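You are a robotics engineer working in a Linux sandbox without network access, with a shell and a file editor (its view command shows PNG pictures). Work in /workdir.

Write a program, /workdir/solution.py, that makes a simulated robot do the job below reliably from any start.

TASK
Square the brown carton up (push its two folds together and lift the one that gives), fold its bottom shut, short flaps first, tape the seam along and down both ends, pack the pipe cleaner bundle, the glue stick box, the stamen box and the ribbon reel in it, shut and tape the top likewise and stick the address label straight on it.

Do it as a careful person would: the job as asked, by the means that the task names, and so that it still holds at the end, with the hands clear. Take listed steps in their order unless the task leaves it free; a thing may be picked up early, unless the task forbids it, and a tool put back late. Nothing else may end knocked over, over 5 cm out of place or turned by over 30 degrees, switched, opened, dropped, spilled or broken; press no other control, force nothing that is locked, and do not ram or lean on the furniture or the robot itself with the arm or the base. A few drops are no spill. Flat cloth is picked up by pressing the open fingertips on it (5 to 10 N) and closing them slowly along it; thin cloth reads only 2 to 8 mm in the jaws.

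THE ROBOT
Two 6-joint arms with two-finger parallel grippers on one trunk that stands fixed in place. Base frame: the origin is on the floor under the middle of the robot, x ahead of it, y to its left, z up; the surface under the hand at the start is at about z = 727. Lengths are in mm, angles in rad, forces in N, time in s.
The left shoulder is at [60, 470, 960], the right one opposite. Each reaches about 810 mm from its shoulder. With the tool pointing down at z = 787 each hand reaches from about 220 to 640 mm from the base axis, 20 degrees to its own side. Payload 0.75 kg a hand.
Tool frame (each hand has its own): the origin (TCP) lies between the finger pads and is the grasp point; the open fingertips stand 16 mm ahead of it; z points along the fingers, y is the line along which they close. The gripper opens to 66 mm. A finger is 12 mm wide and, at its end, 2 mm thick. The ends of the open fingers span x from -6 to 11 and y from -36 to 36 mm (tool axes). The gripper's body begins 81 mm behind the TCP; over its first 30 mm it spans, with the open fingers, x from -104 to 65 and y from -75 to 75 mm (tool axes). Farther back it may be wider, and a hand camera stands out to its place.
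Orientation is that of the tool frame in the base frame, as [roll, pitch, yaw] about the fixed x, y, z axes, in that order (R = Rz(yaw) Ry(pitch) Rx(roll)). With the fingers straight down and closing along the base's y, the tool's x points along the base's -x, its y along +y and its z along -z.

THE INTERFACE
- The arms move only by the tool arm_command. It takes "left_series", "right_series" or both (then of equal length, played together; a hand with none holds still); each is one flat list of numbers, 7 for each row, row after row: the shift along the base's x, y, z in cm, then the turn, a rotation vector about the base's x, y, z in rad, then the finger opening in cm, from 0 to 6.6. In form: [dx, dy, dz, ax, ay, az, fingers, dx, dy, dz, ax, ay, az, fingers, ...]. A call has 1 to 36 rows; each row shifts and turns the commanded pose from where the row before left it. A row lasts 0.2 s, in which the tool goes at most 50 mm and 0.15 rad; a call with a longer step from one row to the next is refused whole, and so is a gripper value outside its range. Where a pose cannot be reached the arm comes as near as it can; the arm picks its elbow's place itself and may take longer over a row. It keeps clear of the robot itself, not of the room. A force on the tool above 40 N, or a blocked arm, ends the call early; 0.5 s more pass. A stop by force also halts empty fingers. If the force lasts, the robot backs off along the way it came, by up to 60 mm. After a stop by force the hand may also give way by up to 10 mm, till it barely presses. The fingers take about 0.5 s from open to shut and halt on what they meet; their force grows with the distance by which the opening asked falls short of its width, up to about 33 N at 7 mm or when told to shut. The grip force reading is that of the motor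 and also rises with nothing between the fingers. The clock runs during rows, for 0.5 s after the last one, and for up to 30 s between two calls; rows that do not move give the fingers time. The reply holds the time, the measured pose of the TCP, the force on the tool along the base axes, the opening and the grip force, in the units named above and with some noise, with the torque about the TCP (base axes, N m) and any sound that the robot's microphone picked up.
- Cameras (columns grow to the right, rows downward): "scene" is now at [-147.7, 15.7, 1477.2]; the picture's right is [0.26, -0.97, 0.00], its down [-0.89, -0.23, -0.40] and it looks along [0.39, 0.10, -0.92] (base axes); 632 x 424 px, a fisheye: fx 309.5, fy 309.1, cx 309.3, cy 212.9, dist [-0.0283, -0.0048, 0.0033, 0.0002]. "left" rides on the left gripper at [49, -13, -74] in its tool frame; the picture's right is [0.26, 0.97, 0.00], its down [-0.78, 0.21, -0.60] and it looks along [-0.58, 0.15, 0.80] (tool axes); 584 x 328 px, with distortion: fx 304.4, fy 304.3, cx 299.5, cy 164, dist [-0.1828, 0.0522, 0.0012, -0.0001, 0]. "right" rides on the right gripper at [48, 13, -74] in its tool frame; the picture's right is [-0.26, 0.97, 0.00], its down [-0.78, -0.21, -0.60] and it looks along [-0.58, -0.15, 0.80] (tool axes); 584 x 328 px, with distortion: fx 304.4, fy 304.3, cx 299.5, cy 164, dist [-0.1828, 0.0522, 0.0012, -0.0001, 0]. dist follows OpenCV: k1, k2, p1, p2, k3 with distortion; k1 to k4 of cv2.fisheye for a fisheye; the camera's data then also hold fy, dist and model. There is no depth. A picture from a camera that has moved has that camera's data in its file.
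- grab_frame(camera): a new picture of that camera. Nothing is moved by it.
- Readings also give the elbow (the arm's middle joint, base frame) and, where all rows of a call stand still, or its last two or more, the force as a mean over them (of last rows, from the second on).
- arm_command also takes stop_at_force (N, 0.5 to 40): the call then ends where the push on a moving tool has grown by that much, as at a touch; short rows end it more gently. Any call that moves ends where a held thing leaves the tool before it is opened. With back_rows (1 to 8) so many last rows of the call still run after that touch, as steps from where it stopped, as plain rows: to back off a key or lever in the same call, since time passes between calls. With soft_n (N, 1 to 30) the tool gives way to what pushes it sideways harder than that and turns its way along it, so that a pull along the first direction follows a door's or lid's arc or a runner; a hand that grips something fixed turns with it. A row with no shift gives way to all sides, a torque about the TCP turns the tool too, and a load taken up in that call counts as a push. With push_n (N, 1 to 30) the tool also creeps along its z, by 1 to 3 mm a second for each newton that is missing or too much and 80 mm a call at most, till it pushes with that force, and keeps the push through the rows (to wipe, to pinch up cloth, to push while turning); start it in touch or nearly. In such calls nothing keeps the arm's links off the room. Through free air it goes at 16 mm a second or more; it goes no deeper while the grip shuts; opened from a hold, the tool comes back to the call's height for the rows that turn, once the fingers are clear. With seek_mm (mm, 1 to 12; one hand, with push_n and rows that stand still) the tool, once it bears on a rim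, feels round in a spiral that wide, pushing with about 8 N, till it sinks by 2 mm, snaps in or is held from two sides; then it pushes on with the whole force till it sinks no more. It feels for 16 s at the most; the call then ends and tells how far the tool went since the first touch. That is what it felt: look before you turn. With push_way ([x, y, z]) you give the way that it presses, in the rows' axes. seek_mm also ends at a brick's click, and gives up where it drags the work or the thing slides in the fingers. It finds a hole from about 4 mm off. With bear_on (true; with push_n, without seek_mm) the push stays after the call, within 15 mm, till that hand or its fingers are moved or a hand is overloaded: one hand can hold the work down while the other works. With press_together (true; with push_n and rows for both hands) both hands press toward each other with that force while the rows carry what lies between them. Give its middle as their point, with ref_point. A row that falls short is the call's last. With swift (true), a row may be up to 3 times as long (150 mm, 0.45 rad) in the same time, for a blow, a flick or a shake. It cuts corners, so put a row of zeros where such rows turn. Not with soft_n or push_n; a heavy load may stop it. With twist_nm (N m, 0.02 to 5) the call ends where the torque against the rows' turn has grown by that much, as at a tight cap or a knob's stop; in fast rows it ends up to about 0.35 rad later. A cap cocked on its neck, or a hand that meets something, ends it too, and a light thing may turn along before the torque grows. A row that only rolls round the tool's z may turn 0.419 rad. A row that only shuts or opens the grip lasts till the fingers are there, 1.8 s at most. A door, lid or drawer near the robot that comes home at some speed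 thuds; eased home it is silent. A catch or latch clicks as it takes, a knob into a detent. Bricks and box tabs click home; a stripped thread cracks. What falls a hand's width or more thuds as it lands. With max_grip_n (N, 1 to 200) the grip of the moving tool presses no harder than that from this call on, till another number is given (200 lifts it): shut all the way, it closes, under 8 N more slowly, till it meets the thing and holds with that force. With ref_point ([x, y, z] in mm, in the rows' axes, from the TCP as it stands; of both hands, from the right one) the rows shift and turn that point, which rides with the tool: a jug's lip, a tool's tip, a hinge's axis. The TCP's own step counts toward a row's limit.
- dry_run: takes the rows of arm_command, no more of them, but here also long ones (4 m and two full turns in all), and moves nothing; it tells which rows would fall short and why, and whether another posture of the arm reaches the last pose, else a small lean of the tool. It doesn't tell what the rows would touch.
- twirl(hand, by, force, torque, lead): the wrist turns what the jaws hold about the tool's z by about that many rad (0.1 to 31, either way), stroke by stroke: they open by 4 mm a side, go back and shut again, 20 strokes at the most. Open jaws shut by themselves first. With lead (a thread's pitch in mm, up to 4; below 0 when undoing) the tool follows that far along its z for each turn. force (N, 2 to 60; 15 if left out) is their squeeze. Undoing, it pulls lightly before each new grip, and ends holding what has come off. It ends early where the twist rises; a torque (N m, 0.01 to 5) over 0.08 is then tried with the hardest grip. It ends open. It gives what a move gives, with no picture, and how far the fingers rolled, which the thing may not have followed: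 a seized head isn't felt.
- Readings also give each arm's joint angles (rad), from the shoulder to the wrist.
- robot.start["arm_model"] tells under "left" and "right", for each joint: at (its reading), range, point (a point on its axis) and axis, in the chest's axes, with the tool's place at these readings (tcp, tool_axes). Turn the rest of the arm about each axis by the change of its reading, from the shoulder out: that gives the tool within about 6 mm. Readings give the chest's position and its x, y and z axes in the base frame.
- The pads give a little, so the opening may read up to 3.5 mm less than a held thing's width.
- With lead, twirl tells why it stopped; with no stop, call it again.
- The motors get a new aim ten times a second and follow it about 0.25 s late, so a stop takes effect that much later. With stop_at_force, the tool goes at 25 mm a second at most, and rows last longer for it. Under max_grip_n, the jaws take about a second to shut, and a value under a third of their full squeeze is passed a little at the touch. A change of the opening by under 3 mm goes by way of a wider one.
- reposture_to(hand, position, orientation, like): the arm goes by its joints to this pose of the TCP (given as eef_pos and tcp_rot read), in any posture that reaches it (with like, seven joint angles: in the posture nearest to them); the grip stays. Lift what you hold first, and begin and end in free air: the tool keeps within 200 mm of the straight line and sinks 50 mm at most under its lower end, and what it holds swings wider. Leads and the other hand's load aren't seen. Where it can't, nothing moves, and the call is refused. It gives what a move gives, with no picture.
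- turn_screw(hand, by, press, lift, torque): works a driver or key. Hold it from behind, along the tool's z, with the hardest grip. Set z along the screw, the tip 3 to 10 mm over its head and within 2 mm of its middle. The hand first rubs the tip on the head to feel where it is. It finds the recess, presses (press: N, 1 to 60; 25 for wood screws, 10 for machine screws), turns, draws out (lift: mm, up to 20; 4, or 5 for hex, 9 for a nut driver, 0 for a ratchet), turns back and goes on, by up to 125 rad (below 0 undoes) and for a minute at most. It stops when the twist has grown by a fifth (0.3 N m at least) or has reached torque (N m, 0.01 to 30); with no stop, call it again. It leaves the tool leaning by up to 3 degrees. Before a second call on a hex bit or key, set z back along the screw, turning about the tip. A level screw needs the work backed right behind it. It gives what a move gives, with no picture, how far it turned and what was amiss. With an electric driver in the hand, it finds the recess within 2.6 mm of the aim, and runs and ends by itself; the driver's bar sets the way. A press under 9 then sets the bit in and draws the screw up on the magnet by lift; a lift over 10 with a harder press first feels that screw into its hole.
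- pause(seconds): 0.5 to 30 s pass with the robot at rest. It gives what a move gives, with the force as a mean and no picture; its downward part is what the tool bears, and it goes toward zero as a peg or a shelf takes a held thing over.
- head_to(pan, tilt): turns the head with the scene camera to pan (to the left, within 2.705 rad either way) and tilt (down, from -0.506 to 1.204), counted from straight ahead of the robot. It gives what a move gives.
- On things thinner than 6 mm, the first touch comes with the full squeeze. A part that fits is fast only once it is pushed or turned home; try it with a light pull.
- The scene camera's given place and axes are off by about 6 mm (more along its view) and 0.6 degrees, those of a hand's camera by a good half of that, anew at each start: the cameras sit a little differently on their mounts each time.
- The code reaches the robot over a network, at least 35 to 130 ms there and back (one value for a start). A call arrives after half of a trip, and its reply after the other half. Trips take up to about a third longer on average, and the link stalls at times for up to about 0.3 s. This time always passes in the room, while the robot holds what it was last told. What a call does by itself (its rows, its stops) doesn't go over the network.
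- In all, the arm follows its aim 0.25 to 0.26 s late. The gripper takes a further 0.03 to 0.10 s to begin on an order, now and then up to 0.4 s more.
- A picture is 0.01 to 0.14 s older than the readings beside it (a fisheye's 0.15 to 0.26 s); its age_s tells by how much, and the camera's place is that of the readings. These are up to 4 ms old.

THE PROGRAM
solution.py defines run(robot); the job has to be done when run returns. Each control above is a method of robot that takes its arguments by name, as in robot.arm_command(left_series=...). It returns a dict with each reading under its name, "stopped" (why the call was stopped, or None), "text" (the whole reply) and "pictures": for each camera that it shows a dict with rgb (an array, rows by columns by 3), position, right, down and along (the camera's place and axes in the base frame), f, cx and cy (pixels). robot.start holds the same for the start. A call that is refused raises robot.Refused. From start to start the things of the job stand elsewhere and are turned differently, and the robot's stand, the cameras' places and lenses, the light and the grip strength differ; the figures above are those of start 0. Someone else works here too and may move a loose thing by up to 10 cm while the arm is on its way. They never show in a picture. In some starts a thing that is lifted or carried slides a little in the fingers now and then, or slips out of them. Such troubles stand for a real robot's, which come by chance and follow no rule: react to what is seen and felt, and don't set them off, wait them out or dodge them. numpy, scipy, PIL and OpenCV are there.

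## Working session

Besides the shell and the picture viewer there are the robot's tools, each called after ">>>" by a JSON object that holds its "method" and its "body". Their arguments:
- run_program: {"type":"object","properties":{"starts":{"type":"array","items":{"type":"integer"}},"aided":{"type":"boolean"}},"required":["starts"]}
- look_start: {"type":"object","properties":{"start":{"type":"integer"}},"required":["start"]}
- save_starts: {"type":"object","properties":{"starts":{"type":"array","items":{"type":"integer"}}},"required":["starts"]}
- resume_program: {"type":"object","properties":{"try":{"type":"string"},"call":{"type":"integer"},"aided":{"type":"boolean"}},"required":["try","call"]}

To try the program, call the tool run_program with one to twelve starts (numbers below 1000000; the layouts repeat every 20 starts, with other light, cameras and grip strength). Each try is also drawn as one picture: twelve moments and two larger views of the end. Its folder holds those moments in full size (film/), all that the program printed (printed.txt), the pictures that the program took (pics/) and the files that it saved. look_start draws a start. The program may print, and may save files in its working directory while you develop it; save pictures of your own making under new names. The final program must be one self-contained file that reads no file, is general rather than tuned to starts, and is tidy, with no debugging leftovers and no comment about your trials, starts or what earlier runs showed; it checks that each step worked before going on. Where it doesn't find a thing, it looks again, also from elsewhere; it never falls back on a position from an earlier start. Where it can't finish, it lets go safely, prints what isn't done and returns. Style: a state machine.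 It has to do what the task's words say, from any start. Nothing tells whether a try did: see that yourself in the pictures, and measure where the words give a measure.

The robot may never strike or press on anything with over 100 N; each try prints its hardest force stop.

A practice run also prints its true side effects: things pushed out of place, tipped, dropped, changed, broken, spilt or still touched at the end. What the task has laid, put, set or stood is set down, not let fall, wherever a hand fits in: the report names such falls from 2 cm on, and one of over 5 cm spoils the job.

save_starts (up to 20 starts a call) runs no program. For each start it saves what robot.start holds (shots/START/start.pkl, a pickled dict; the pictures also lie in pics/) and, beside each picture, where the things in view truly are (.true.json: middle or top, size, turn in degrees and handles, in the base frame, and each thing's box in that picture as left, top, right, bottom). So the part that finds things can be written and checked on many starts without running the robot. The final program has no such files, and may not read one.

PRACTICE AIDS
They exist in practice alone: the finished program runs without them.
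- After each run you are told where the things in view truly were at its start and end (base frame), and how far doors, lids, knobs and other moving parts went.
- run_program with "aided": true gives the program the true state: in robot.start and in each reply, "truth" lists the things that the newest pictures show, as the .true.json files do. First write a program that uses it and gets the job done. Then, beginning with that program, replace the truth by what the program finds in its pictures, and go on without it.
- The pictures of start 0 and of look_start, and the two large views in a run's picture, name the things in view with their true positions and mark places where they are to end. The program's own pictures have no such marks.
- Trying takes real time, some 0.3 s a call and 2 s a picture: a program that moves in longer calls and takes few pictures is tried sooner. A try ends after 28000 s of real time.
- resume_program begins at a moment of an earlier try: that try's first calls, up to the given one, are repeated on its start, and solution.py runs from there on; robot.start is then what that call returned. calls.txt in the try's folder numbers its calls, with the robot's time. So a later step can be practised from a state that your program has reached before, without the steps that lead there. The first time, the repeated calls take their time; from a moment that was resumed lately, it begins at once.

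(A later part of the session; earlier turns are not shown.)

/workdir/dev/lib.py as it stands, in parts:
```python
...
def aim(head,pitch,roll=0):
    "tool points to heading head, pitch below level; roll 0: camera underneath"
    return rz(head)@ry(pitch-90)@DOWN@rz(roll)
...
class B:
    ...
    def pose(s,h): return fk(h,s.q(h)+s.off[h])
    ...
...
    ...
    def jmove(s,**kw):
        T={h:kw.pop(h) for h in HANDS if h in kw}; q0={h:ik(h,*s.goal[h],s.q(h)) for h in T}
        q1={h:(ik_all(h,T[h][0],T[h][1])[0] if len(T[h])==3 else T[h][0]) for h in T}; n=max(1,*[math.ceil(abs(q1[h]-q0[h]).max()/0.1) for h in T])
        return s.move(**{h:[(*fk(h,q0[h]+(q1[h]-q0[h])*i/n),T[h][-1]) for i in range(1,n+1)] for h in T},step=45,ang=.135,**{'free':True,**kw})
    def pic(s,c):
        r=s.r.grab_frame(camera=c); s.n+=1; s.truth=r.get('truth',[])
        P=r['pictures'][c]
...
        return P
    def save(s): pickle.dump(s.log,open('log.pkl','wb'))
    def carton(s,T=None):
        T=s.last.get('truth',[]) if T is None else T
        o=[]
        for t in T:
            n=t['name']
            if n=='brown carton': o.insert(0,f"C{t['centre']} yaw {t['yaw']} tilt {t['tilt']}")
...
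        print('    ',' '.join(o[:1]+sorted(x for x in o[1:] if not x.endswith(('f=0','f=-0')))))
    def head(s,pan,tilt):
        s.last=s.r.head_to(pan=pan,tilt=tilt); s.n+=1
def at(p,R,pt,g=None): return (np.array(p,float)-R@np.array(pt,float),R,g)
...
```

View /tmp/a.png

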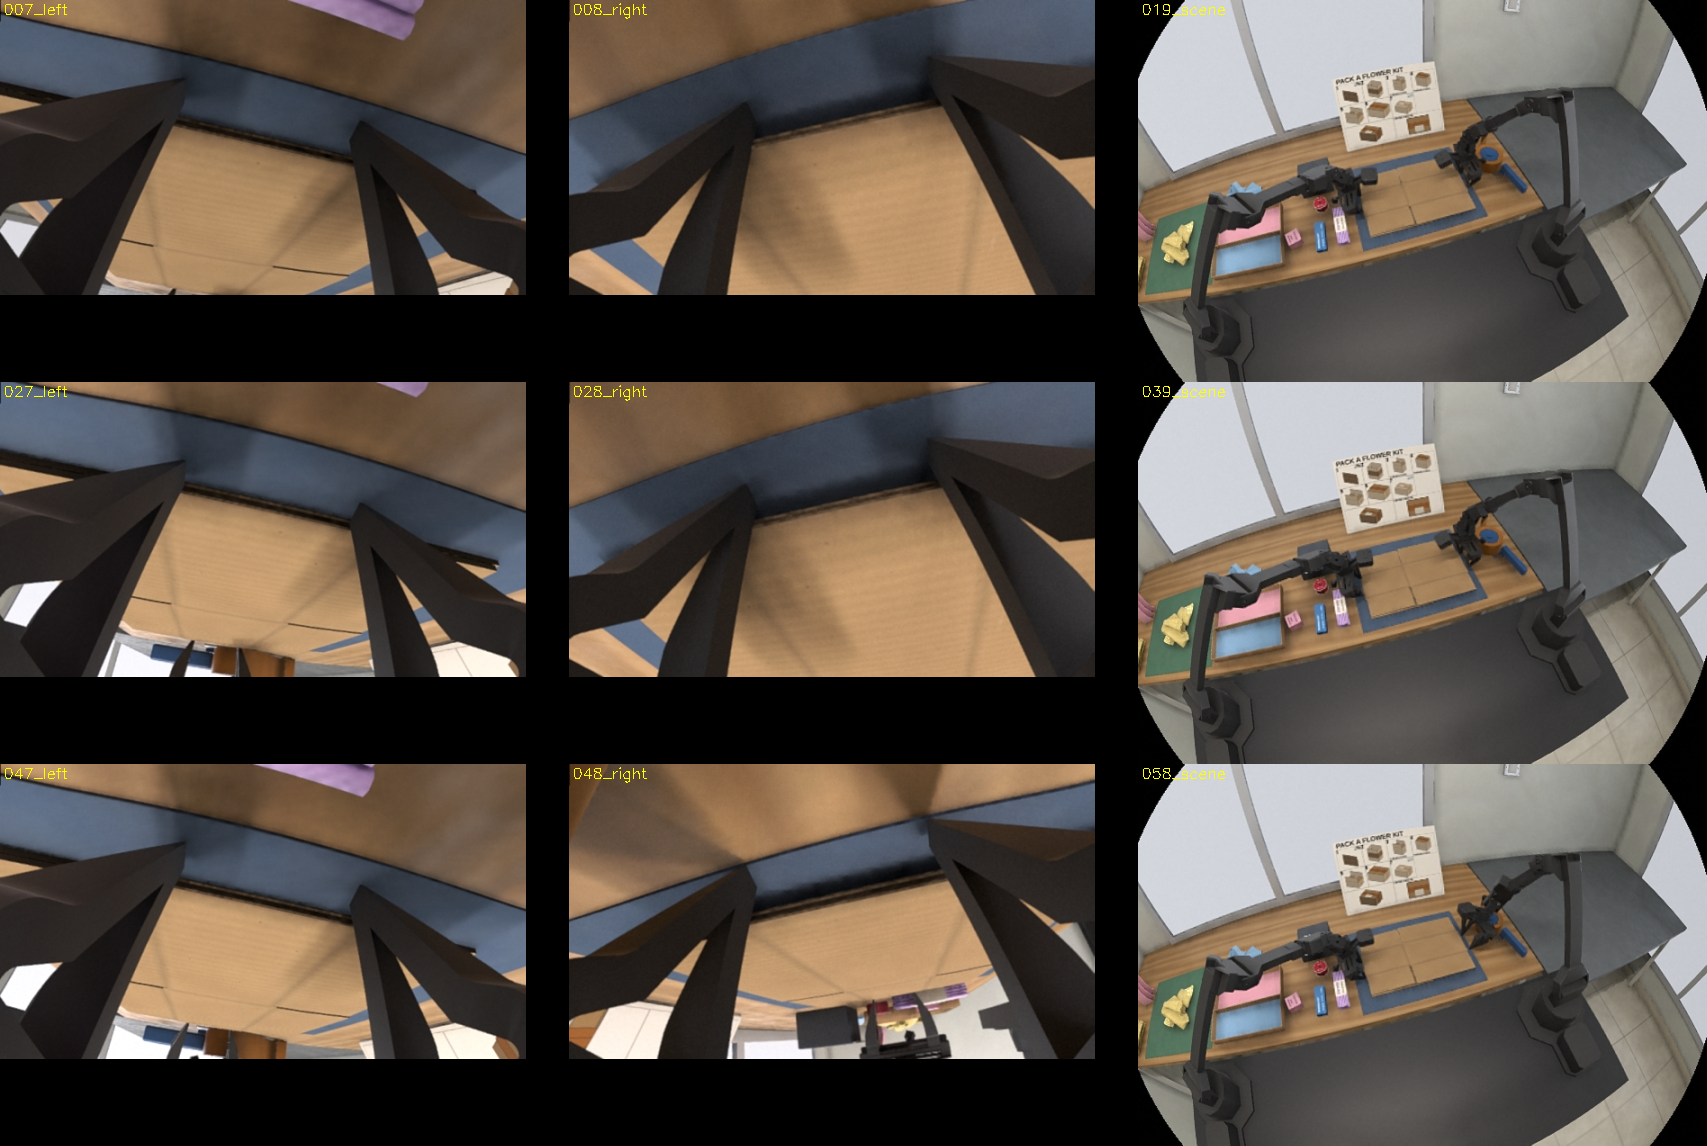

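```bash
cd /workdir && ls . dev runs && cat dev/lib.py
```

```text
.:
dev
pics
runs
shots
solution.py
start0

dev:
all.py
base0.py
cal1.pkl
cal1.py
cal2.py
cal3.py
cal4.py
cal5.py
e1.py
e2.py
e3.py
lib.py
mont.py
pr
vis.py

runs:
002_start0
003_start0
004_start12
005_start16
006_start16
007_start16
007_start36
008_start16
009_start16
010_start16
import numpy as np, cv2, math, time, pickle
from scipy.spatial.transform import Rotation as Rot
np.set_printoptions(precision=1, suppress=True, linewidth=200)
A=lambda *v: np.array(v,float)
X,Y,Z=np.eye(3)
def unit(v):
    v=np.asarray(v,float); return v/np.linalg.norm(v)
def frame(z,y):
    z=unit(z); y=np.asarray(y,float); y=unit(y-z*(y@z)); return np.column_stack([np.cross(y,z),y,z])
def rot(ax,a): return Rot.from_rotvec(unit(ax)*math.radians(a)).as_matrix()
def rz(a): return rot(Z,a)
def ry(a): return rot(Y,a)
def rx(a): return rot(X,a)
DOWN=frame([0,0,-1],[0,1,0])
def aim(head,pitch,roll=0):
    "tool points to heading head, pitch below level; roll 0: camera underneath"
    return rz(head)@ry(pitch-90)@DOWN@rz(roll)
LIM=np.array([[-3.054,3.054],[-1.815,1.2217],[0.035,3.106],[-3.054,3.054],[-1.8326,2.199],[-3.054,3.054]])
SH={'left':np.array([60,470,960.]),'right':np.array([60,-470,960.])}
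SG={'left':np.array([-1,1,1,-1,1,-1]),'right':np.ones(6)}
T0=np.array([[0,0,1],[0,1,0],[-1,0,0.]])
L1,L2,L3,OFF=305.94,300.,199.8,0.1963
def E(ax,a):
    c,s=math.cos(a),math.sin(a)
    return np.array([[1,0,0],[0,c,-s],[0,s,c]] if ax=='x' else [[c,0,s],[0,1,0],[-s,0,c]] if ax=='y' else [[c,-s,0],[s,c,0],[0,0,1]])
def chain(h,q):
    q=np.array(q)*SG[h]; ax=[];pt=[]
    R=E('z',q[0]); ax+=[Z,R[:,1],R[:,1]]; el=SH[h]+R@E('y',q[1]+OFF)@[0,0,L1]; pt+=[SH[h],SH[h],el]
    R=R@E('y',q[1]+q[2]-np.pi/2); w=el+R[:,0]*L2; ax+=[R[:,0]]; R=R@E('x',q[3]); ax+=[R[:,1]]; R=R@E('y',q[4]); ax+=[R[:,0]]; pt+=[w,w,w]
    R=R@E('x',q[5])@T0
    return np.array(ax)*SG[h][:,None],np.array(pt),el,w,R
def fk(h,q,full=False):
    q=np.array(q)*SG[h]
    R=E('z',q[0]); el=SH[h]+R@E('y',q[1]+OFF)@[0,0,L1]
    R=R@E('y',q[1]+q[2]-np.pi/2); w=el+R[:,0]*L2
    R=R@E('x',q[3])@E('y',q[4])@E('x',q[5])@T0
    if full: return el,w,w+R[:,2]*L3,R
    return w+R[:,2]*L3,R
def ik_all(h,p,R):
    w=np.asarray(p)-R[:,2]*L3-SH[h]; d=np.linalg.norm(w)
    if d>L1+L2-1: return []
    q0=math.atan2(w[1],w[0]); th=math.atan2(math.hypot(w[0],w[1]),w[2])
    a=math.acos(np.clip((L1*L1+d*d-L2*L2)/(2*L1*d),-1,1)); e=math.acos(np.clip((L1*L1+L2*L2-d*d)/(2*L1*L2),-1,1))
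    q1=th-a-OFF; q2=np.pi-e+OFF
    M=(E('z',q0)@E('y',q1+q2-np.pi/2)).T@R@T0.T
    out=[]
    for s in(1,-1):
        q4=s*math.acos(np.clip(M[0,0],-1,1))
        out.append(np.array([q0,q1,q2,math.atan2(s*M[1,0],-s*M[2,0]),q4,math.atan2(s*M[0,1],s*M[0,2])])*SG[h])
    return out
def margin(q): return min((q-LIM[:,0]).min(),(LIM[:,1]-q).min())
def q6(j): return np.delete(np.array(j),2)
def tr(r,name): 
    a=[t for t in r['truth'] if t['name']==name]
    return a[0] if a else None
HANDS=('left','right')
def ortho(M):
    u,_,v=np.linalg.svd(M); return u@v
CAM={'left':(A(49,-13,-74.),ortho(np.array([[0.26, 0.97, 0.00],[-0.78, 0.21, -0.60],[-0.58, 0.15, 0.80]]).T)),'right':(A(48,13,-74.),ortho(np.array([[-0.26, 0.97, 0.00],[-0.78, -0.21, -0.60],[-0.58, -0.15, 0.80]]).T))}
def levers(h,q):
    ax,pt,el,w,R=chain(h,q); V=np.array([(el-SH[h])/L1,(w-el)/L2,R[:,2],R[:,0]])
    return np.outer(ax[:,1],V[:,0])-np.outer(ax[:,0],V[:,1])
SAG=np.array([[0,0,0,0],[11.6,13,.6,0],[0,6,2,0],[0,0,8,0],[0,0,6.5,0],[0,0,0,-3.]])/1000
def servo(h,q):
    g=(levers(h,q)*SAG).sum(1); return g,A(2.5,3.7,6,3,4.3,2.7)/1000+abs(g)*A(0,.52,.2,.2,0,.3)
def rv(R): return Rot.from_matrix(R).as_rotvec()
def rm(v): return Rot.from_rotvec(v).as_matrix()
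def ik(h,p,R,near):
    c=ik_all(h,p,R)
    if not c: raise RuntimeError(f'{h} out of reach {p}')
    return min(c,key=lambda x:abs(x-near).max())
KP=A(43,265,227,78,37,10.4)
def yield_(h,q,F,pt=A(0,0,16)):
    ax,o,el,w,R=chain(h,q); p=w+R@(pt+[0,0,L3]); return np.cross(ax,p-o)@F/1000/KP
QOFF={'left':np.radians([.5,-.6,.9,.33,-2.1,-5.3]),'right':np.radians([.25,-.6,.8,.25,-1.5,1.5])}
class B:
    def __init__(s,robot):
        s.r=robot; s.last=robot.start; s.log=[]; s.n=0; s.off=dict(QOFF)
        if 'left_eef_pos' not in s.last: s.last=robot.pause(seconds=0.5)
        s.push={h:np.zeros(3) for h in HANDS}; s.cmd={}; s.goal={}; s.dir={}; s.grip={}
        for h in HANDS:
            s.sync(h); s.grip[h]=(s.last[h+'_grip_width'] if s.last[h+'_gripper_force']<3 else 0)
    def sync(s,h):
        q=s.q(h); s.dir.setdefault(h,np.zeros(6)); g,f=servo(h,q); s.cmd[h]=fk(h,q-g+f*s.dir[h]); s.goal[h]=s.pose(h); s.push[h]=np.zeros(3)
    def pose(s,h): return fk(h,s.q(h)+s.off[h])
    def q(s,h): return ik(h,np.array(s.last[h+'_eef_pos']),Rot.from_euler('xyz',s.last[h+'_tcp_rot']).as_matrix(),q6(s.last[h+'_joint angles'])) if 0 else q6(s.last[h+'_joint angles'])
    def F(s,h): return np.array(s.last[h+'_contact_force'])
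    def move(s,step=35,ang=0.11,hold=0,quiet=False,free=False,push={},rows=1,**kw):
        T={h:kw.pop(h) for h in HANDS if h in kw}
        T={h:(w if isinstance(w,list) else [w]) for h,w in T.items()}
        m=max(len(w) for w in T.values()); cur=dict(s.goal); q={h:ik(h,*cur[h],s.q(h)) for h in T}; st={h:[] for h in T}; dr=dict(s.dir); gr=dict(s.grip)
        for k in range(m):
            n=rows; seg={}
            for h,w in T.items():
                p,R,g=w[min(k,len(w)-1)]; p0,R0=cur[h]
                p=p0 if p is None else np.array(p,float); R=R0 if R is None else R
                if g is not None: gr[h]=g
                seg[h]=(p-p0,rv(R@R0.T),p0,R0); cur[h]=(p,R)
                n=max(n,math.ceil(np.linalg.norm(seg[h][0])/step),math.ceil(np.linalg.norm(seg[h][1])/ang))
            for h,(d,v,p0,R0) in seg.items():
                for i in range(1,n+1):
                    P=(p0+d*i/n,rm(v*i/n)@R0); c=ik(h,*P,q[h])
                    if margin(c-s.off[h])<0.03 or abs(c-q[h]).max()>1.2: raise RuntimeError(f'{h} limit at {P[0]} {np.degrees(c)} from {np.degrees(q[h])}')
                    dr[h]=np.clip(dr[h]+(c-q[h])/.004,-1,1); q[h]=c; g,f=servo(h,c)
                    F=s.push[h]+(push.get(h,s.push[h])-s.push[h])*(k+i/n)/m
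                    st[h].append((P,fk(h,c-s.off[h]-g+.85*f*dr[h]+yield_(h,c,F)),dr[h],gr[h]))
        s.push.update(push)
        for h in T: st[h]+=[st[h][-1]]*hold
        N=len(st[h])
        for i in range(0,N,36):
            a={}
            for h in T:
                p,R=s.cmd[h]; rows=[]
                for P,(p1,R1),d,g in st[h][i:i+36]:
                    dp=p1-p; v=rv(R1@R.T); dp*=min(1,49/(np.linalg.norm(dp)+1e-9)); v*=min(1,.148/(np.linalg.norm(v)+1e-9)); p=p+dp; R=rm(v)@R
                    rows+=[*(dp/10),*v,min(g/10,6.6)]
                s.cmd[h]=(p,R); s.goal[h]=P; s.dir[h]=d; s.grip[h]=g; a[h+'_series']=[float(x) for x in rows]
            s.last=s.r.arm_command(**a,**kw); s.n+=1
            extra=[l for l in s.last['text'].split('\n') if not l.startswith(('t:','left_','right_','chest','head','left joints','right joints','stops so far'))]
            if extra: print('   TEXT',extra)
            if s.last['stopped']: break
        for h in T:
            p,R=s.pose(h); e=p-s.goal[h][0]; v=rv(R@s.goal[h][1].T)
            if not quiet: print(f"#{s.n} {s.last['t']:.0f}s",h[0],p,'e',e,np.degrees(v),'F',s.F(h).round().astype(int),'w',s.last[h+'_grip_width'])
            if s.last['stopped'] or 'push_n' in kw or 'soft_n' in kw: s.sync(h)
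            elif free: s.cmd[h]=(s.cmd[h][0]+.7*e,rm(.7*v)@s.cmd[h][1])
        return s.last
    def jmove(s,**kw):
        T={h:kw.pop(h) for h in HANDS if h in kw}; q0={h:ik(h,*s.goal[h],s.q(h)) for h in T}
        q1={h:(ik_all(h,T[h][0],T[h][1])[0] if len(T[h])==3 else T[h][0]) for h in T}; n=max(1,*[math.ceil(abs(q1[h]-q0[h]).max()/0.1) for h in T])
        return s.move(**{h:[(*fk(h,q0[h]+(q1[h]-q0[h])*i/n),T[h][-1]) for i in range(1,n+1)] for h in T},step=45,ang=.135,**{'free':True,**kw})
    def pic(s,c):
        r=s.r.grab_frame(camera=c); s.n+=1; s.truth=r.get('truth',[])
        P=r['pictures'][c]
        s.log.append(dict(n=s.n,cam=c,pic=P,truth=s.truth,cmd=dict(s.cmd),read={k:v for k,v in s.last.items() if k not in('pictures','truth','text')}))
        return P
    def save(s): pickle.dump(s.log,open('log.pkl','wb'))
    def carton(s,T=None):
        T=s.last.get('truth',[]) if T is None else T
        o=[]
        for t in T:
            n=t['name']
            if n=='brown carton': o.insert(0,f"C{t['centre']} yaw {t['yaw']} tilt {t['tilt']}")
            elif n.startswith('brown carton') and 'now' in t: o.append(''.join(w[0] for w in n.split()[2:])+(f"={t['now']:.0f}" if 'flap' in n else f"={t['now']}"))
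        print('    ',' '.join(o[:1]+sorted(x for x in o[1:] if not x.endswith(('f=0','f=-0')))))
    def head(s,pan,tilt):
        s.last=s.r.head_to(pan=pan,tilt=tilt); s.n+=1
def at(p,R,pt,g=None): return (np.array(p,float)-R@np.array(pt,float),R,g)
def run(robot):
    b=B(robot)
    try: main(b)
    finally:
        b.save(); print(' '*1500+'.')
```

```bash
cd /workdir && cat dev/e1.py; cat dev/vis.py; cat dev/mont.py; cat dev/pr; ls shots/16 shots/16/pics
```

```text
def ang(b):
    return max([t['now'] if 'back' not in t['name'] else 180-t['now'] for t in b.last['truth'] if t['name'].endswith('wall')])
def main(b):
    b.head(-0.3,0.9)
    TL=(6,0,16); y0=0; x0=433
    for k,(pl,pr,zl,zr) in enumerate([(75,90,729,730),(68,90,728.5,730),(68,62,728.5,730)]):
        RL=aim(-90,pl); RR=aim(90,pr)
        b.jmove(left=at([x0,y0+22,775],RL,TL,66),right=at([x0,y0-382,775],RR,TL,66),quiet=True)
        b.move(left=at([x0,y0+22,745],RL,TL,66),right=at([x0,y0-382,745],RR,TL,66),free=True,quiet=True)
        b.move(left=at([x0,y0+22,zl],RL,TL,66),right=at([x0,y0-382,zr],RR,TL,66),step=5)
        b.move(left=at([x0,y0+11,zl],RL,TL,66),right=at([x0,y0-371,zr],RR,TL,66),step=5); b.carton()
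        b.pic('left');b.pic('right')
        for F in(8,16,24,32):
            b.move(left=(None,None,66),right=(None,None,66),push={'left':-F*Y,'right':F*Y},rows=5); b.carton()
            if ang(b)>2.5: break
        for dz in(4,8,14):
            b.move(right=at([x0,y0-371,zr+dz],RR,TL,66),step=2); b.carton()
        b.move(left=(None,None,66),right=(None,None,66),push={'left':0*Y,'right':0*Y},rows=5); b.carton()
        b.pic('scene')
        if ang(b)>4: break
        b.move(left=at([x0,y0+22,735],RL,TL,66),right=at([x0,y0-385,735],RR,TL,66),step=5,quiet=True)
        t=tr(b.last,'brown carton'); x0,y0=t['centre'][0],t['centre'][1]+105
        b.move(left=at([x0,y0+22,775],RL,TL,66),right=at([x0,y0-382,775],RR,TL,66),quiet=True)
class Cam:
    def __init__(s,P):
        s.p=np.array(P['position'],float); M=np.array([P['right'],P['down'],P['along']],float).T
        u,_,v=np.linalg.svd(M); s.R=u@v
        s.f=np.array([P['f'],P.get('fy',P['f'])]); s.c=np.array([P['cx'],P['cy']]); s.d=np.array(P['dist'],float); s.fish=P['model']=='fisheye'; s.rgb=P.get('rgb')
        s.K=np.array([[s.f[0],0,s.c[0]],[0,s.f[1],s.c[1]],[0,0,1]])
    def pix(s,v):
        d=s.d
        if s.fish:
            r=np.hypot(v[...,0],v[...,1])+1e-9; t=np.arctan2(r,v[...,2]); t2=t*t
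            return v[...,:2]*(t*(1+t2*(d[0]+t2*(d[1]+t2*(d[2]+t2*d[3]))))/r)[...,None]*s.f+s.c
        z=np.maximum(v[...,2],1e-3); x=v[...,0]/z; y=v[...,1]/z; r2=np.minimum(x*x+y*y,4); k=1+r2*(d[0]+r2*(d[1]+r2*d[4]))
        return np.stack([x*k+2*d[2]*x*y+d[3]*(r2+2*x*x),y*k+d[2]*(r2+2*y*y)+2*d[3]*x*y],-1)*s.f+s.c
    def proj(s,P): return s.pix((np.asarray(P,float)-s.p)@s.R)
    def dirs(s,uv):
        uv=np.asarray(uv,float).reshape(-1,1,2)
        n=cv2.fisheye.undistortPoints(uv,s.K,s.d) if s.fish else cv2.undistortPointsIter(uv,s.K,s.d,None,None,(3,50,1e-8))
        v=np.c_[n[:,0],np.ones(len(n))]; return v/np.linalg.norm(v,axis=1)[:,None]
    def onz(s,uv,z):
        v=s.dirs(uv)@s.R.T; return s.p+v*((z-s.p[2])/v[:,2])[:,None]
    def top(s,x0,x1,y0,y1,z,res=1.):
        xs=np.arange(x1,x0,-res); ys=np.arange(y1,y0,-res)
        G=np.stack([*np.meshgrid(xs,ys,indexing='ij'),np.full((len(xs),len(ys)),z)],-1)
        uv=np.clip(s.proj(G),-5000,5000).astype(np.float32); return cv2.remap(s.rgb,uv[...,0],uv[...,1],cv2.INTER_CUBIC)
def poly(im,c,P,col=(0,255,0),sc=1,closed=True):
    P=np.array(P,float); Q=np.roll(P,-1,0)
    for a,b in list(zip(P,Q))[:None if closed else -1]:
        W=np.linspace(a,b,12)
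        if (((W-c.p)@c.R)[:,2]<5).any(): continue
        u=np.clip((c.proj(W)+.5)*sc-.5,-9000,9000); cv2.polylines(im,[(u*8).astype(np.int32)],False,col,1,cv2.LINE_AA,3)
def rect(c,yaw,sx,sy,z=None):
    c=np.array(c,float)
    if z is not None: c[2]=z
    return np.array([c+rz(yaw)@[a*sx/2,b*sy/2,0] for a,b in((1,1),(1,-1),(-1,-1),(-1,1))])
def grid(ims,cols,f='/tmp/a.png'):
    H=max(i.shape[0] for i in ims);W=max(i.shape[1] for i in ims)
    ims=[np.pad(i,((0,H-i.shape[0]),(0,W-i.shape[1]),(0,0))) for i in ims]
    while len(ims)%cols: ims.append(ims[0]*0)
    cv2.imwrite(f,np.vstack([np.hstack(ims[j:j+cols]) for j in range(0,len(ims),cols)])[...,::-1])
def shot(i):
    import json
    s=pickle.load(open(f'/workdir/shots/{i}/start.pkl','rb')); T={}
    for c in ['scene','left','right']:
        for t in json.load(open(f'/workdir/shots/{i}/pics/000_{c}.true.json'))['things']: T[t['name']]=t
    return s,T
def runlog(r):
    import glob,os
    d=sorted(glob.glob('/workdir/runs/*'),key=os.path.getmtime)[-1] if r=='last' else glob.glob(f'/workdir/runs/{r}*')[0]
    return pickle.load(open(d+'/log.pkl','rb'))
from scipy.optimize import least_squares
def finger_mask(h,c,w):
    m=np.zeros(c.rgb.shape[:2],np.uint8); cp,cR=CAM[h]
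    for sg in(1,-1):
        P=[(x,sg*(w/2+y),z) for z,x0,x1,y0,y1 in((17,-7,11,-1,4),(-20,-17,20,-1,17),(-50,-26,29,-1,27),(-66,-26,29,0,28),(-80,-26,20,0,45)) for x in(x0,x1) for y in(y0,y1)]
        P=np.array(P); Q=np.concatenate([np.linspace(a,b,10) for a in P for b in P]); v=(Q-cp)@cR; v=v[v[:,2]>0.45*np.hypot(v[:,0],v[:,1])]
        cv2.fillConvexPoly(m,cv2.convexHull(c.pix(v).astype(np.int32)),1)
    return cv2.dilate(m,np.ones((7,7),np.uint8))>0
def samp(im,uv,border=0): 
    uv=np.asarray(uv,np.float32); return cv2.remap(im,uv[...,0],uv[...,1],cv2.INTER_LINEAR,borderMode=cv2.BORDER_CONSTANT,borderValue=border)
def seek(c,F,bad,P,T,O,w,thr):
    u=c.proj(P); t=c.proj(P+T)-u; n=np.c_[-t[:,1],t[:,0]]; n/=np.linalg.norm(n,axis=1)[:,None]+1e-9
    n*=np.sign(((c.proj(P+O)-u)*n).sum(1))[:,None]
    k=np.arange(-w-2,w+2.1,.5); S=u[:,None]+k[None,:,None]*n[:,None]
    f=samp(F,S); b=samp(bad,S,1)>0
    g=f[:,6:]-f[:,:-6]; g[b[:,6:]|b[:,:-6]]=-1e3; i=g.argmax(1); r=np.arange(len(P)); j=np.clip(i,1,g.shape[1]-2)
    a,m,z=g[r,j-1],g[r,j],g[r,j+1]; ok=(i==j)&(m>thr)&(a>0)&(z>0)&(((P-c.p)@c.R)[:,2]>20)
    d=k[j+3]+.25*(a-z)/np.minimum(a-2*m+z,-1e-6)
    return u+n*d[:,None],n,ok
#!/usr/bin/env python3
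# usage: mont.py run(or 'last') cols scale pattern...
import sys,glob,cv2,numpy as np,os
run=sys.argv[1]
run=sorted(glob.glob('/workdir/runs/*'),key=os.path.getmtime)[-1] if run=='last' else glob.glob(f'/workdir/runs/{run}*')[0]
cols=int(sys.argv[2]); sc=float(sys.argv[3])
fs=[]
for p in sys.argv[4:]:
    sl=None
    if '@' in p: p,sl=p.split('@')
    a=[f for f in sorted(glob.glob(f'{run}/{p}' if '/' in p else f'{run}/pics/{p}')) if f.endswith(('png','jpg')) and '/000_' not in f]
    fs+=eval(f'a[{sl}]') if sl else a
ims=[]
for f in fs:
    im=cv2.resize(cv2.imread(f),None,fx=sc,fy=sc,interpolation=cv2.INTER_CUBIC if sc>1 else cv2.INTER_AREA)
    cv2.putText(im,os.path.basename(f)[:-4],(3,14),0,.5,(0,255,255),1); ims.append(im)
H=max(i.shape[0] for i in ims);W=max(i.shape[1] for i in ims)
ims=[np.pad(i,((0,H-i.shape[0]),(0,W-i.shape[1]),(0,0))) for i in ims]
while len(ims)%cols: ims.append(ims[0]*0)
cv2.imwrite('/tmp/a.png',np.vstack([np.hstack(ims[j:j+cols]) for j in range(0,len(ims),cols)])); print(run,len(fs))
#!/bin/bash
d=$(ls -dt /workdir/runs/* | head -1); [ -n "$1" ] && d=$(ls -d /workdir/runs/$1* | head -1)
grep -v '^ *\.\?$' $d/printed.txt | cut -c1-${2:-260}
shots/16:
pics
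start.pkl

shots/16/pics:
000_left.json
000_left.png
000_left.true.json
000_right.json
000_right.png
000_right.true.json
000_scene.json
000_scene.png
000_scene.true.json
```

View /workdir/start0/pics/000_scene.png

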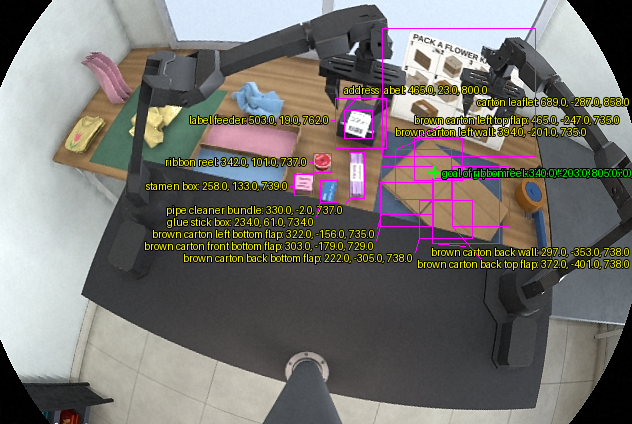

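```bash
cd /workdir && python3 - <<'E'
import json
d=json.load(open('shots/16/pics/000_scene.true.json'))
print(d.keys())
for t in d['things']: print({k:v for k,v in t.items() if k!='box'})
E
ls runs/010_start16 runs/010_start16/pics | head -50; ls runs/*/pics | head -150
```

```text
dict_keys(['time_s', 'things'])
{'name': 'brown carton', 'centre': [433.0, -105.0, 729.0], 'size': [210.0, 101.0, 4.0], 'yaw': -90.0, 'tilt': 0, 'foot_top_z': [727.0, 730.0]}
{'name': 'pipe cleaner bundle', 'centre': [383.0, 82.0, 737.0], 'size': [138.0, 37.0, 25.0], 'yaw': 0.0, 'tilt': 0, 'foot_top_z': [725.0, 750.0]}
{'name': 'brown carton inside', 'top': [388.0, -105.0, 805.0], 'size': [198.0, 138.0], 'yaw': -90.0}
{'name': 'glue stick box', 'centre': [363.0, 155.0, 734.0], 'size': [105.0, 34.0, 18.0], 'yaw': -2.0, 'tilt': 0, 'foot_top_z': [725.0, 743.0]}
{'name': 'stamen box', 'centre': [376.0, 247.0, 739.0], 'size': [48.0, 48.0, 28.0], 'yaw': -163.0, 'tilt': 0, 'foot_top_z': [725.0, 753.0]}
{'name': 'ribbon reel', 'centre': [488.0, 140.0, 737.0], 'size': [50.0, 50.0, 25.0], 'yaw': 92.0, 'tilt': 0, 'foot_top_z': [725.0, 750.0]}
{'name': 'address label', 'centre': [556.0, 145.0, 800.0], 'size': [62.0, 90.0, 0.0], 'yaw': -90.0, 'tilt': 0, 'foot_top_z': [799.0, 801.0]}
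{'name': 'brown carton front bottom flap', 'centre': [344.0, -105.0, 729.0], 'handles': [[314.0, -71.0, 729.0]], 'moves': 'turns', 'axis': [0.0, 1.0, 0.0], 'pivot': [382.0, -105.0, 729.0], 'now': 0.0, 'shut_open': [90.0, 0.0]}
{'name': 'brown carton back bottom flap', 'centre': [344.0, -255.0, 738.0], 'handles': [[315.0, -289.0, 738.0]], 'moves': 'turns', 'axis': [0.0, -1.0, 0.0], 'pivot': [382.0, -255.0, 738.0], 'now': 0.0, 'shut_open': [90.0, 0.0]}
{'name': 'brown carton left bottom flap', 'centre': [348.0, -75.0, 735.0], 'handles': [[318.0, -99.0, 736.0]], 'moves': 'turns', 'axis': [0.0, -1.0, 0.03], 'pivot': [386.0, -75.0, 735.0], 'now': 0.0, 'shut_open': [90.0, 0.0]}
{'name': 'brown carton back wall', 'centre': [433.0, -255.0, 738.0], 'moves': 'turns', 'axis': [-1.0, 0.0, 0.0], 'pivot': [433.0, -360.0, 736.0], 'now': 178.0, 'shut_open': [90.0, 0.0]}
{'name': 'brown carton left wall', 'centre': [433.0, -75.0, 735.0], 'moves': 'turns', 'axis': [-1.0, 0.0, 0.0], 'pivot': [433.0, -150.0, 736.0], 'now': 2.0, 'shut_open': [90.0, 0.0]}
{'name': 'brown carton front top flap', 'centre': [522.0, -105.0, 729.0], 'handles': [[552.0, -105.0, 729.0]], 'moves': 'turns', 'axis': [0.0, -1.0, 0.0], 'pivot': [484.0, -105.0, 729.0], 'now': 0.0, 'shut_open': [90.0, 0.0]}
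{'name': 'brown carton back top flap', 'centre': [522.0, -255.0, 738.0], 'handles': [[552.0, -255.0, 738.0]], 'moves': 'turns', 'axis': [0.0, 1.0, 0.0], 'pivot': [484.0, -255.0, 738.0], 'now': 0.0, 'shut_open': [90.0, 0.0]}
{'name': 'brown carton left top flap', 'centre': [518.0, -75.0, 735.0], 'handles': [[548.0, -75.0, 735.0]], 'moves': 'turns', 'axis': [0.0, 1.0, -0.03], 'pivot': [480.0, -75.0, 735.0], 'now': 0.0, 'shut_open': [90.0, 0.0]}
{'name': 'label feeder', 'centre': [594.0, 145.0, 762.0], 'size': [120.0, 118.0, 75.0], 'yaw': -90.0, 'tilt': 0, 'foot_top_z': [725.0, 800.0]}
runs/010_start16:
calls.txt
film
film.png
log.pkl
pics
printed.txt
solution.py

runs/010_start16/pics:
000_left.json
000_left.png
000_right.json
000_right.png
000_scene.json
000_scene.png
007_left.json
007_left.png
008_right.json
008_right.png
019_scene.json
019_scene.png
027_left.json
027_left.png
028_right.json
028_right.png
039_scene.json
039_scene.png
047_left.json
047_left.png
048_right.json
048_right.png
058_scene.json
058_scene.png
runs/002_start0/pics:
000_left.json
000_left.png
000_right.json
000_right.png
000_scene.json
000_scene.png

runs/003_start0/pics:
000_left.json
000_left.png
000_right.json
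000_right.png
000_scene.json
000_scene.png
003_right.json
003_right.png
004_scene.json
004_scene.png
006_right.json
006_right.png
009_right.json
009_right.png
015_right.json
015_right.png
017_right.json
017_right.png
019_right.json
019_right.png

runs/004_start12/pics:
000_left.json
000_left.png
000_right.json
000_right.png
000_scene.json
000_scene.png
003_right.json
003_right.png
006_right.json
006_right.png
008_right.json
008_right.png
010_right.json
010_right.png
013_right.json
013_right.png
015_right.json
015_right.png
018_right.json
018_right.png
020_right.json
020_right.png
022_right.json
022_right.png
025_right.json
025_right.png
027_right.json
027_right.png
029_right.json
029_right.png
032_left.json
032_left.png
034_left.json
034_left.png
036_left.json
036_left.png
039_left.json
039_left.png
040_scene.json
040_scene.png

runs/005_start16/pics:
000_left.json
000_left.png
000_right.json
000_right.png
000_scene.json
000_scene.png
003_scene.json
003_scene.png
007_left.json
007_left.png
008_right.json
008_right.png
014_right.json
014_right.png
020_scene.json
020_scene.png
026_scene.json
026_scene.png
028_scene.json
028_scene.png
032_scene.json
032_scene.png
034_scene.json
034_scene.png

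runs/006_start16/pics:
000_left.json
000_left.png
000_right.json
000_right.png
000_scene.json
000_scene.png
003_scene.json
003_scene.png
009_left.json
009_left.png
010_right.json
010_right.png
016_right.json
016_right.png
022_scene.json
022_scene.png
028_scene.json
028_scene.png
030_scene.json
030_scene.png
034_scene.json
034_scene.png
036_scene.json
036_scene.png

runs/007_start16/pics:
000_left.json
000_left.png
000_right.json
000_right.png
000_scene.json
000_scene.png
003_scene.json
003_scene.png
006_scene.json
006_scene.png
009_scene.json
009_scene.png
012_scene.json
012_scene.png
015_right.json
015_right.png
018_right.json
018_right.png
020_right.json
020_right.png
022_right.json
022_right.png
024_right.json
024_right.png
027_right.json
```

```bash
cd /workdir && python3 - <<'E'
s=open('dev/lib.py').read()
s=s.replace("""        b.save(); print(' '*1500+'.')""","""        b.save(); open('out.txt','w').write(''.join(OUT))""")
s=s.replace("""    try: main(b)
""","""    try: main(b)
    except Exception:
        import traceback; print(traceback.format_exc()[-900:])
""")
s=s.replace("A=lambda","""OUT=[]
import builtins,io
def print(*a,**k):
    f=io.StringIO(); builtins.print(*a,file=f,**k); OUT.append(f.getvalue())
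A=lambda""",1)
open('dev/lib.py','w').write(s)
E
cat dev/all.py; echo "
print=builtins.print" >> dev/all.py
cat > dev/pr <<'E'
#!/bin/bash
d=$(ls -dt /workdir/runs/* | head -1); [ -n "$1" ] && d=$(ls -d /workdir/runs/$1* | head -1)
cat $d/out.txt $d/printed.txt 2>/dev/null | grep -v '^ *\.\?$' | cut -c1-${2:-260}
E
cat > dev/e1.py <<'E'
def ang(b):
    return max([t['now'] if 'back' not in t['name'] else 180-t['now'] for t in b.last['truth'] if t['name'].endswith('wall')])
def main(b):
    b.head(-0.3,0.9)
    TL=(6,0,16); y0=0; x0=433
    pl,pr,zl,zr=68,62,728.5,730
    RL=aim(-90,pl); RR=aim(90,pr)
    b.jmove(left=at([x0,y0+22,775],RL,TL,66),right=at([x0,y0-382,775],RR,TL,66),quiet=True)
    b.move(left=at([x0,y0+22,745],RL,TL,66),right=at([x0,y0-382,745],RR,TL,66),free=True,quiet=True)
    b.move(left=at([x0,y0+22,zl],RL,TL,66),right=at([x0,y0-382,zr],RR,TL,66),step=5)
    b.move(left=at([x0,y0+11,zl],RL,TL,66),right=at([x0,y0-371,zr],RR,TL,66),step=5); b.carton()
    b.move(left=(None,None,66),right=(None,None,66),push={'left':-8*Y,'right':8*Y},rows=5); b.carton()
    for dz,F in((5,8),(10,10),(16,12),(22,14),(28,16),(34,18)):
        b.move(left=(None,None,66),right=at([x0,y0-371+dz*dz/720,zr+dz],RR,TL,66),step=2,push={'left':-F*Y,'right':F*Y}); b.carton()
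        if b.last['stopped'] or ang(b)>8: break
    b.pic('scene');b.pic('right');b.pic('left')
    if ang(b)<8:
      for F in (15,25,30):
        mid=(b.pose('left')[0]-b.pose('right')[0])/2
        b.last=b.r.arm_command(left_series=[0,0,0,0,0,0,6.6]*20,right_series=[0,0,0,0,0,0,6.6]*20,push_n=F,press_together=True,ref_point=[float(v) for v in mid])
        print(b.last['text'][:900]); b.carton()
        if ang(b)>8: break
      b.pic('scene');b.pic('right');b.pic('left')
E
cat dev/lib.py dev/e1.py > solution.py
```

```text
exec(open('/workdir/dev/lib.py').read()); exec(open('/workdir/dev/vis.py').read())
```

>>> {"method": "run_program", "body": {"starts": [16], "aided": true}}

```text
start 16: the program ran to its end; ended at 18 s after 13 calls; force stops 1, the hardest at 40 N; side effects: post carton right is still touched; post carton back is still touched; post carton left is still touched; post carton left bottom is still touched; picture: runs/011_start16/film.png
truly, at the start (base frame, mm): brown carton middle [433.0, -105.0, 729.0], turned -90.0 degrees; pipe cleaner bundle middle [383.0, 82.0, 737.0], turned 0.0 degrees; brown carton inside top [388.0, -105.0, 805.0], turned -90.0 degrees; glue stick box middle [363.0, 155.0, 734.0], turned -2.0 degrees; stamen box middle [376.0, 247.0, 739.0], turned -163.0 degrees; ribbon reel middle [488.0, 140.0, 737.0], turned 92.0 degrees; address label middle [556.0, 145.0, 800.0], turned -90.0 degrees; brown carton front bottom flap middle [344.0, -105.0, 729.0], turned to 0.0 degrees (shut 90.0, open 0.0); brown carton back bottom flap middle [344.0, -255.0, 738.0], turned to 0.0 degrees (shut 90.0, open 0.0); brown carton left bottom flap middle [348.0, -75.0, 735.0], turned to 0.0 degrees (shut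 90.0, open 0.0); brown carton back wall middle [433.0, -255.0, 738.0], turned to 178.0 degrees (shut 90.0, open 0.0); brown carton left wall middle [433.0, -75.0, 735.0], turned to 2.0 degrees (shut 90.0, open 0.0); brown carton front top flap middle [522.0, -105.0, 729.0], turned to 0.0 degrees (shut 90.0, open 0.0); brown carton back top flap middle [522.0, -255.0, 738.0], turned to 0.0 degrees (shut 90.0, open 0.0); brown carton left top flap middle [518.0, -75.0, 735.0], turned to 0.0 degrees (shut 90.0, open 0.0); label feeder middle [594.0, 145.0, 762.0], turned -90.0 degrees
truly, at the end (base frame, mm): brown carton middle [437.0, -114.0, 729.0], turned -90.0 degrees; pipe cleaner bundle middle [383.0, 82.0, 737.0], turned 0.0 degrees; brown carton inside top [393.0, -114.0, 806.0], turned -90.0 degrees; glue stick box middle [363.0, 155.0, 734.0], turned -2.0 degrees; stamen box middle [376.0, 247.0, 739.0], turned -163.0 degrees; ribbon reel middle [488.0, 140.0, 737.0], turned 92.0 degrees; address label middle [556.0, 145.0, 800.0], turned -90.0 degrees; brown carton left wall middle [437.0, -82.0, 748.0], turned to 11.5 degrees (shut 90.0, open 0.0); brown carton right wall middle [439.0, -293.0, 744.0], turned to 11.4 degrees (shut 90.0, open 0.0); brown carton left bottom flap middle [352.0, -82.0, 748.0], turned to 0.0 degrees (shut 90.0, open 0.0); brown carton right bottom flap middle [354.0, -293.0, 744.0], turned to -0.0 degrees (shut 90.0, open 0.0); brown carton back wall middle [439.0, -261.0, 763.0], turned to 168.6 degrees (shut 90.0, open 0.0); brown carton left top flap middle [522.0, -81.0, 747.0], turned to 0.0 degrees (shut 90.0, open 0.0); brown carton right top flap middle [524.0, -292.0, 743.0], turned to -0.0 degrees (shut 90.0, open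 0.0); brown carton front bottom flap middle [349.0, -114.0, 729.0], turned to 0.0 degrees (shut 90.0, open 0.0); brown carton back bottom flap middle [350.0, -261.0, 763.0], turned to 0.0 degrees (shut 90.0, open 0.0)
truly, parts that move: brown carton front bottom flap turns from 90 (shut) to 0 (open) degrees: 0 at the start, 0 to 0 on the way, 0 at the end; brown carton back bottom flap turns from 90 (shut) to 0 (open) degrees: 0 at the start, 0 to 0 on the way, 0 at the end; brown carton left bottom flap turns from 90 (shut) to 0 (open) degrees: 0 at the start, 0 to 0 on the way, 0 at the end; brown carton back wall turns from 90 (shut) to 0 (open) degrees: 178 at the start, 168.6 to 178 on the way, 168.6 at the end; brown carton left wall turns from 90 (shut) to 0 (open) degrees: 2 at the start, 2 to 11.5 on the way, 11.5 at the end; brown carton front top flap turns from 90 (shut) to 0 (open) degrees: 0 at the start, 0 to 0.3 on the way, 0.3 at the end; brown carton back top flap turns from 90 (shut) to 0 (open) degrees: 0 at the start, 0 to 0 on the way, 0 at the end; brown carton left top flap turns from 90 (shut) to 0 (open) degrees: 0 at the start, 0 to 0 on the way, 0 at the end
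```

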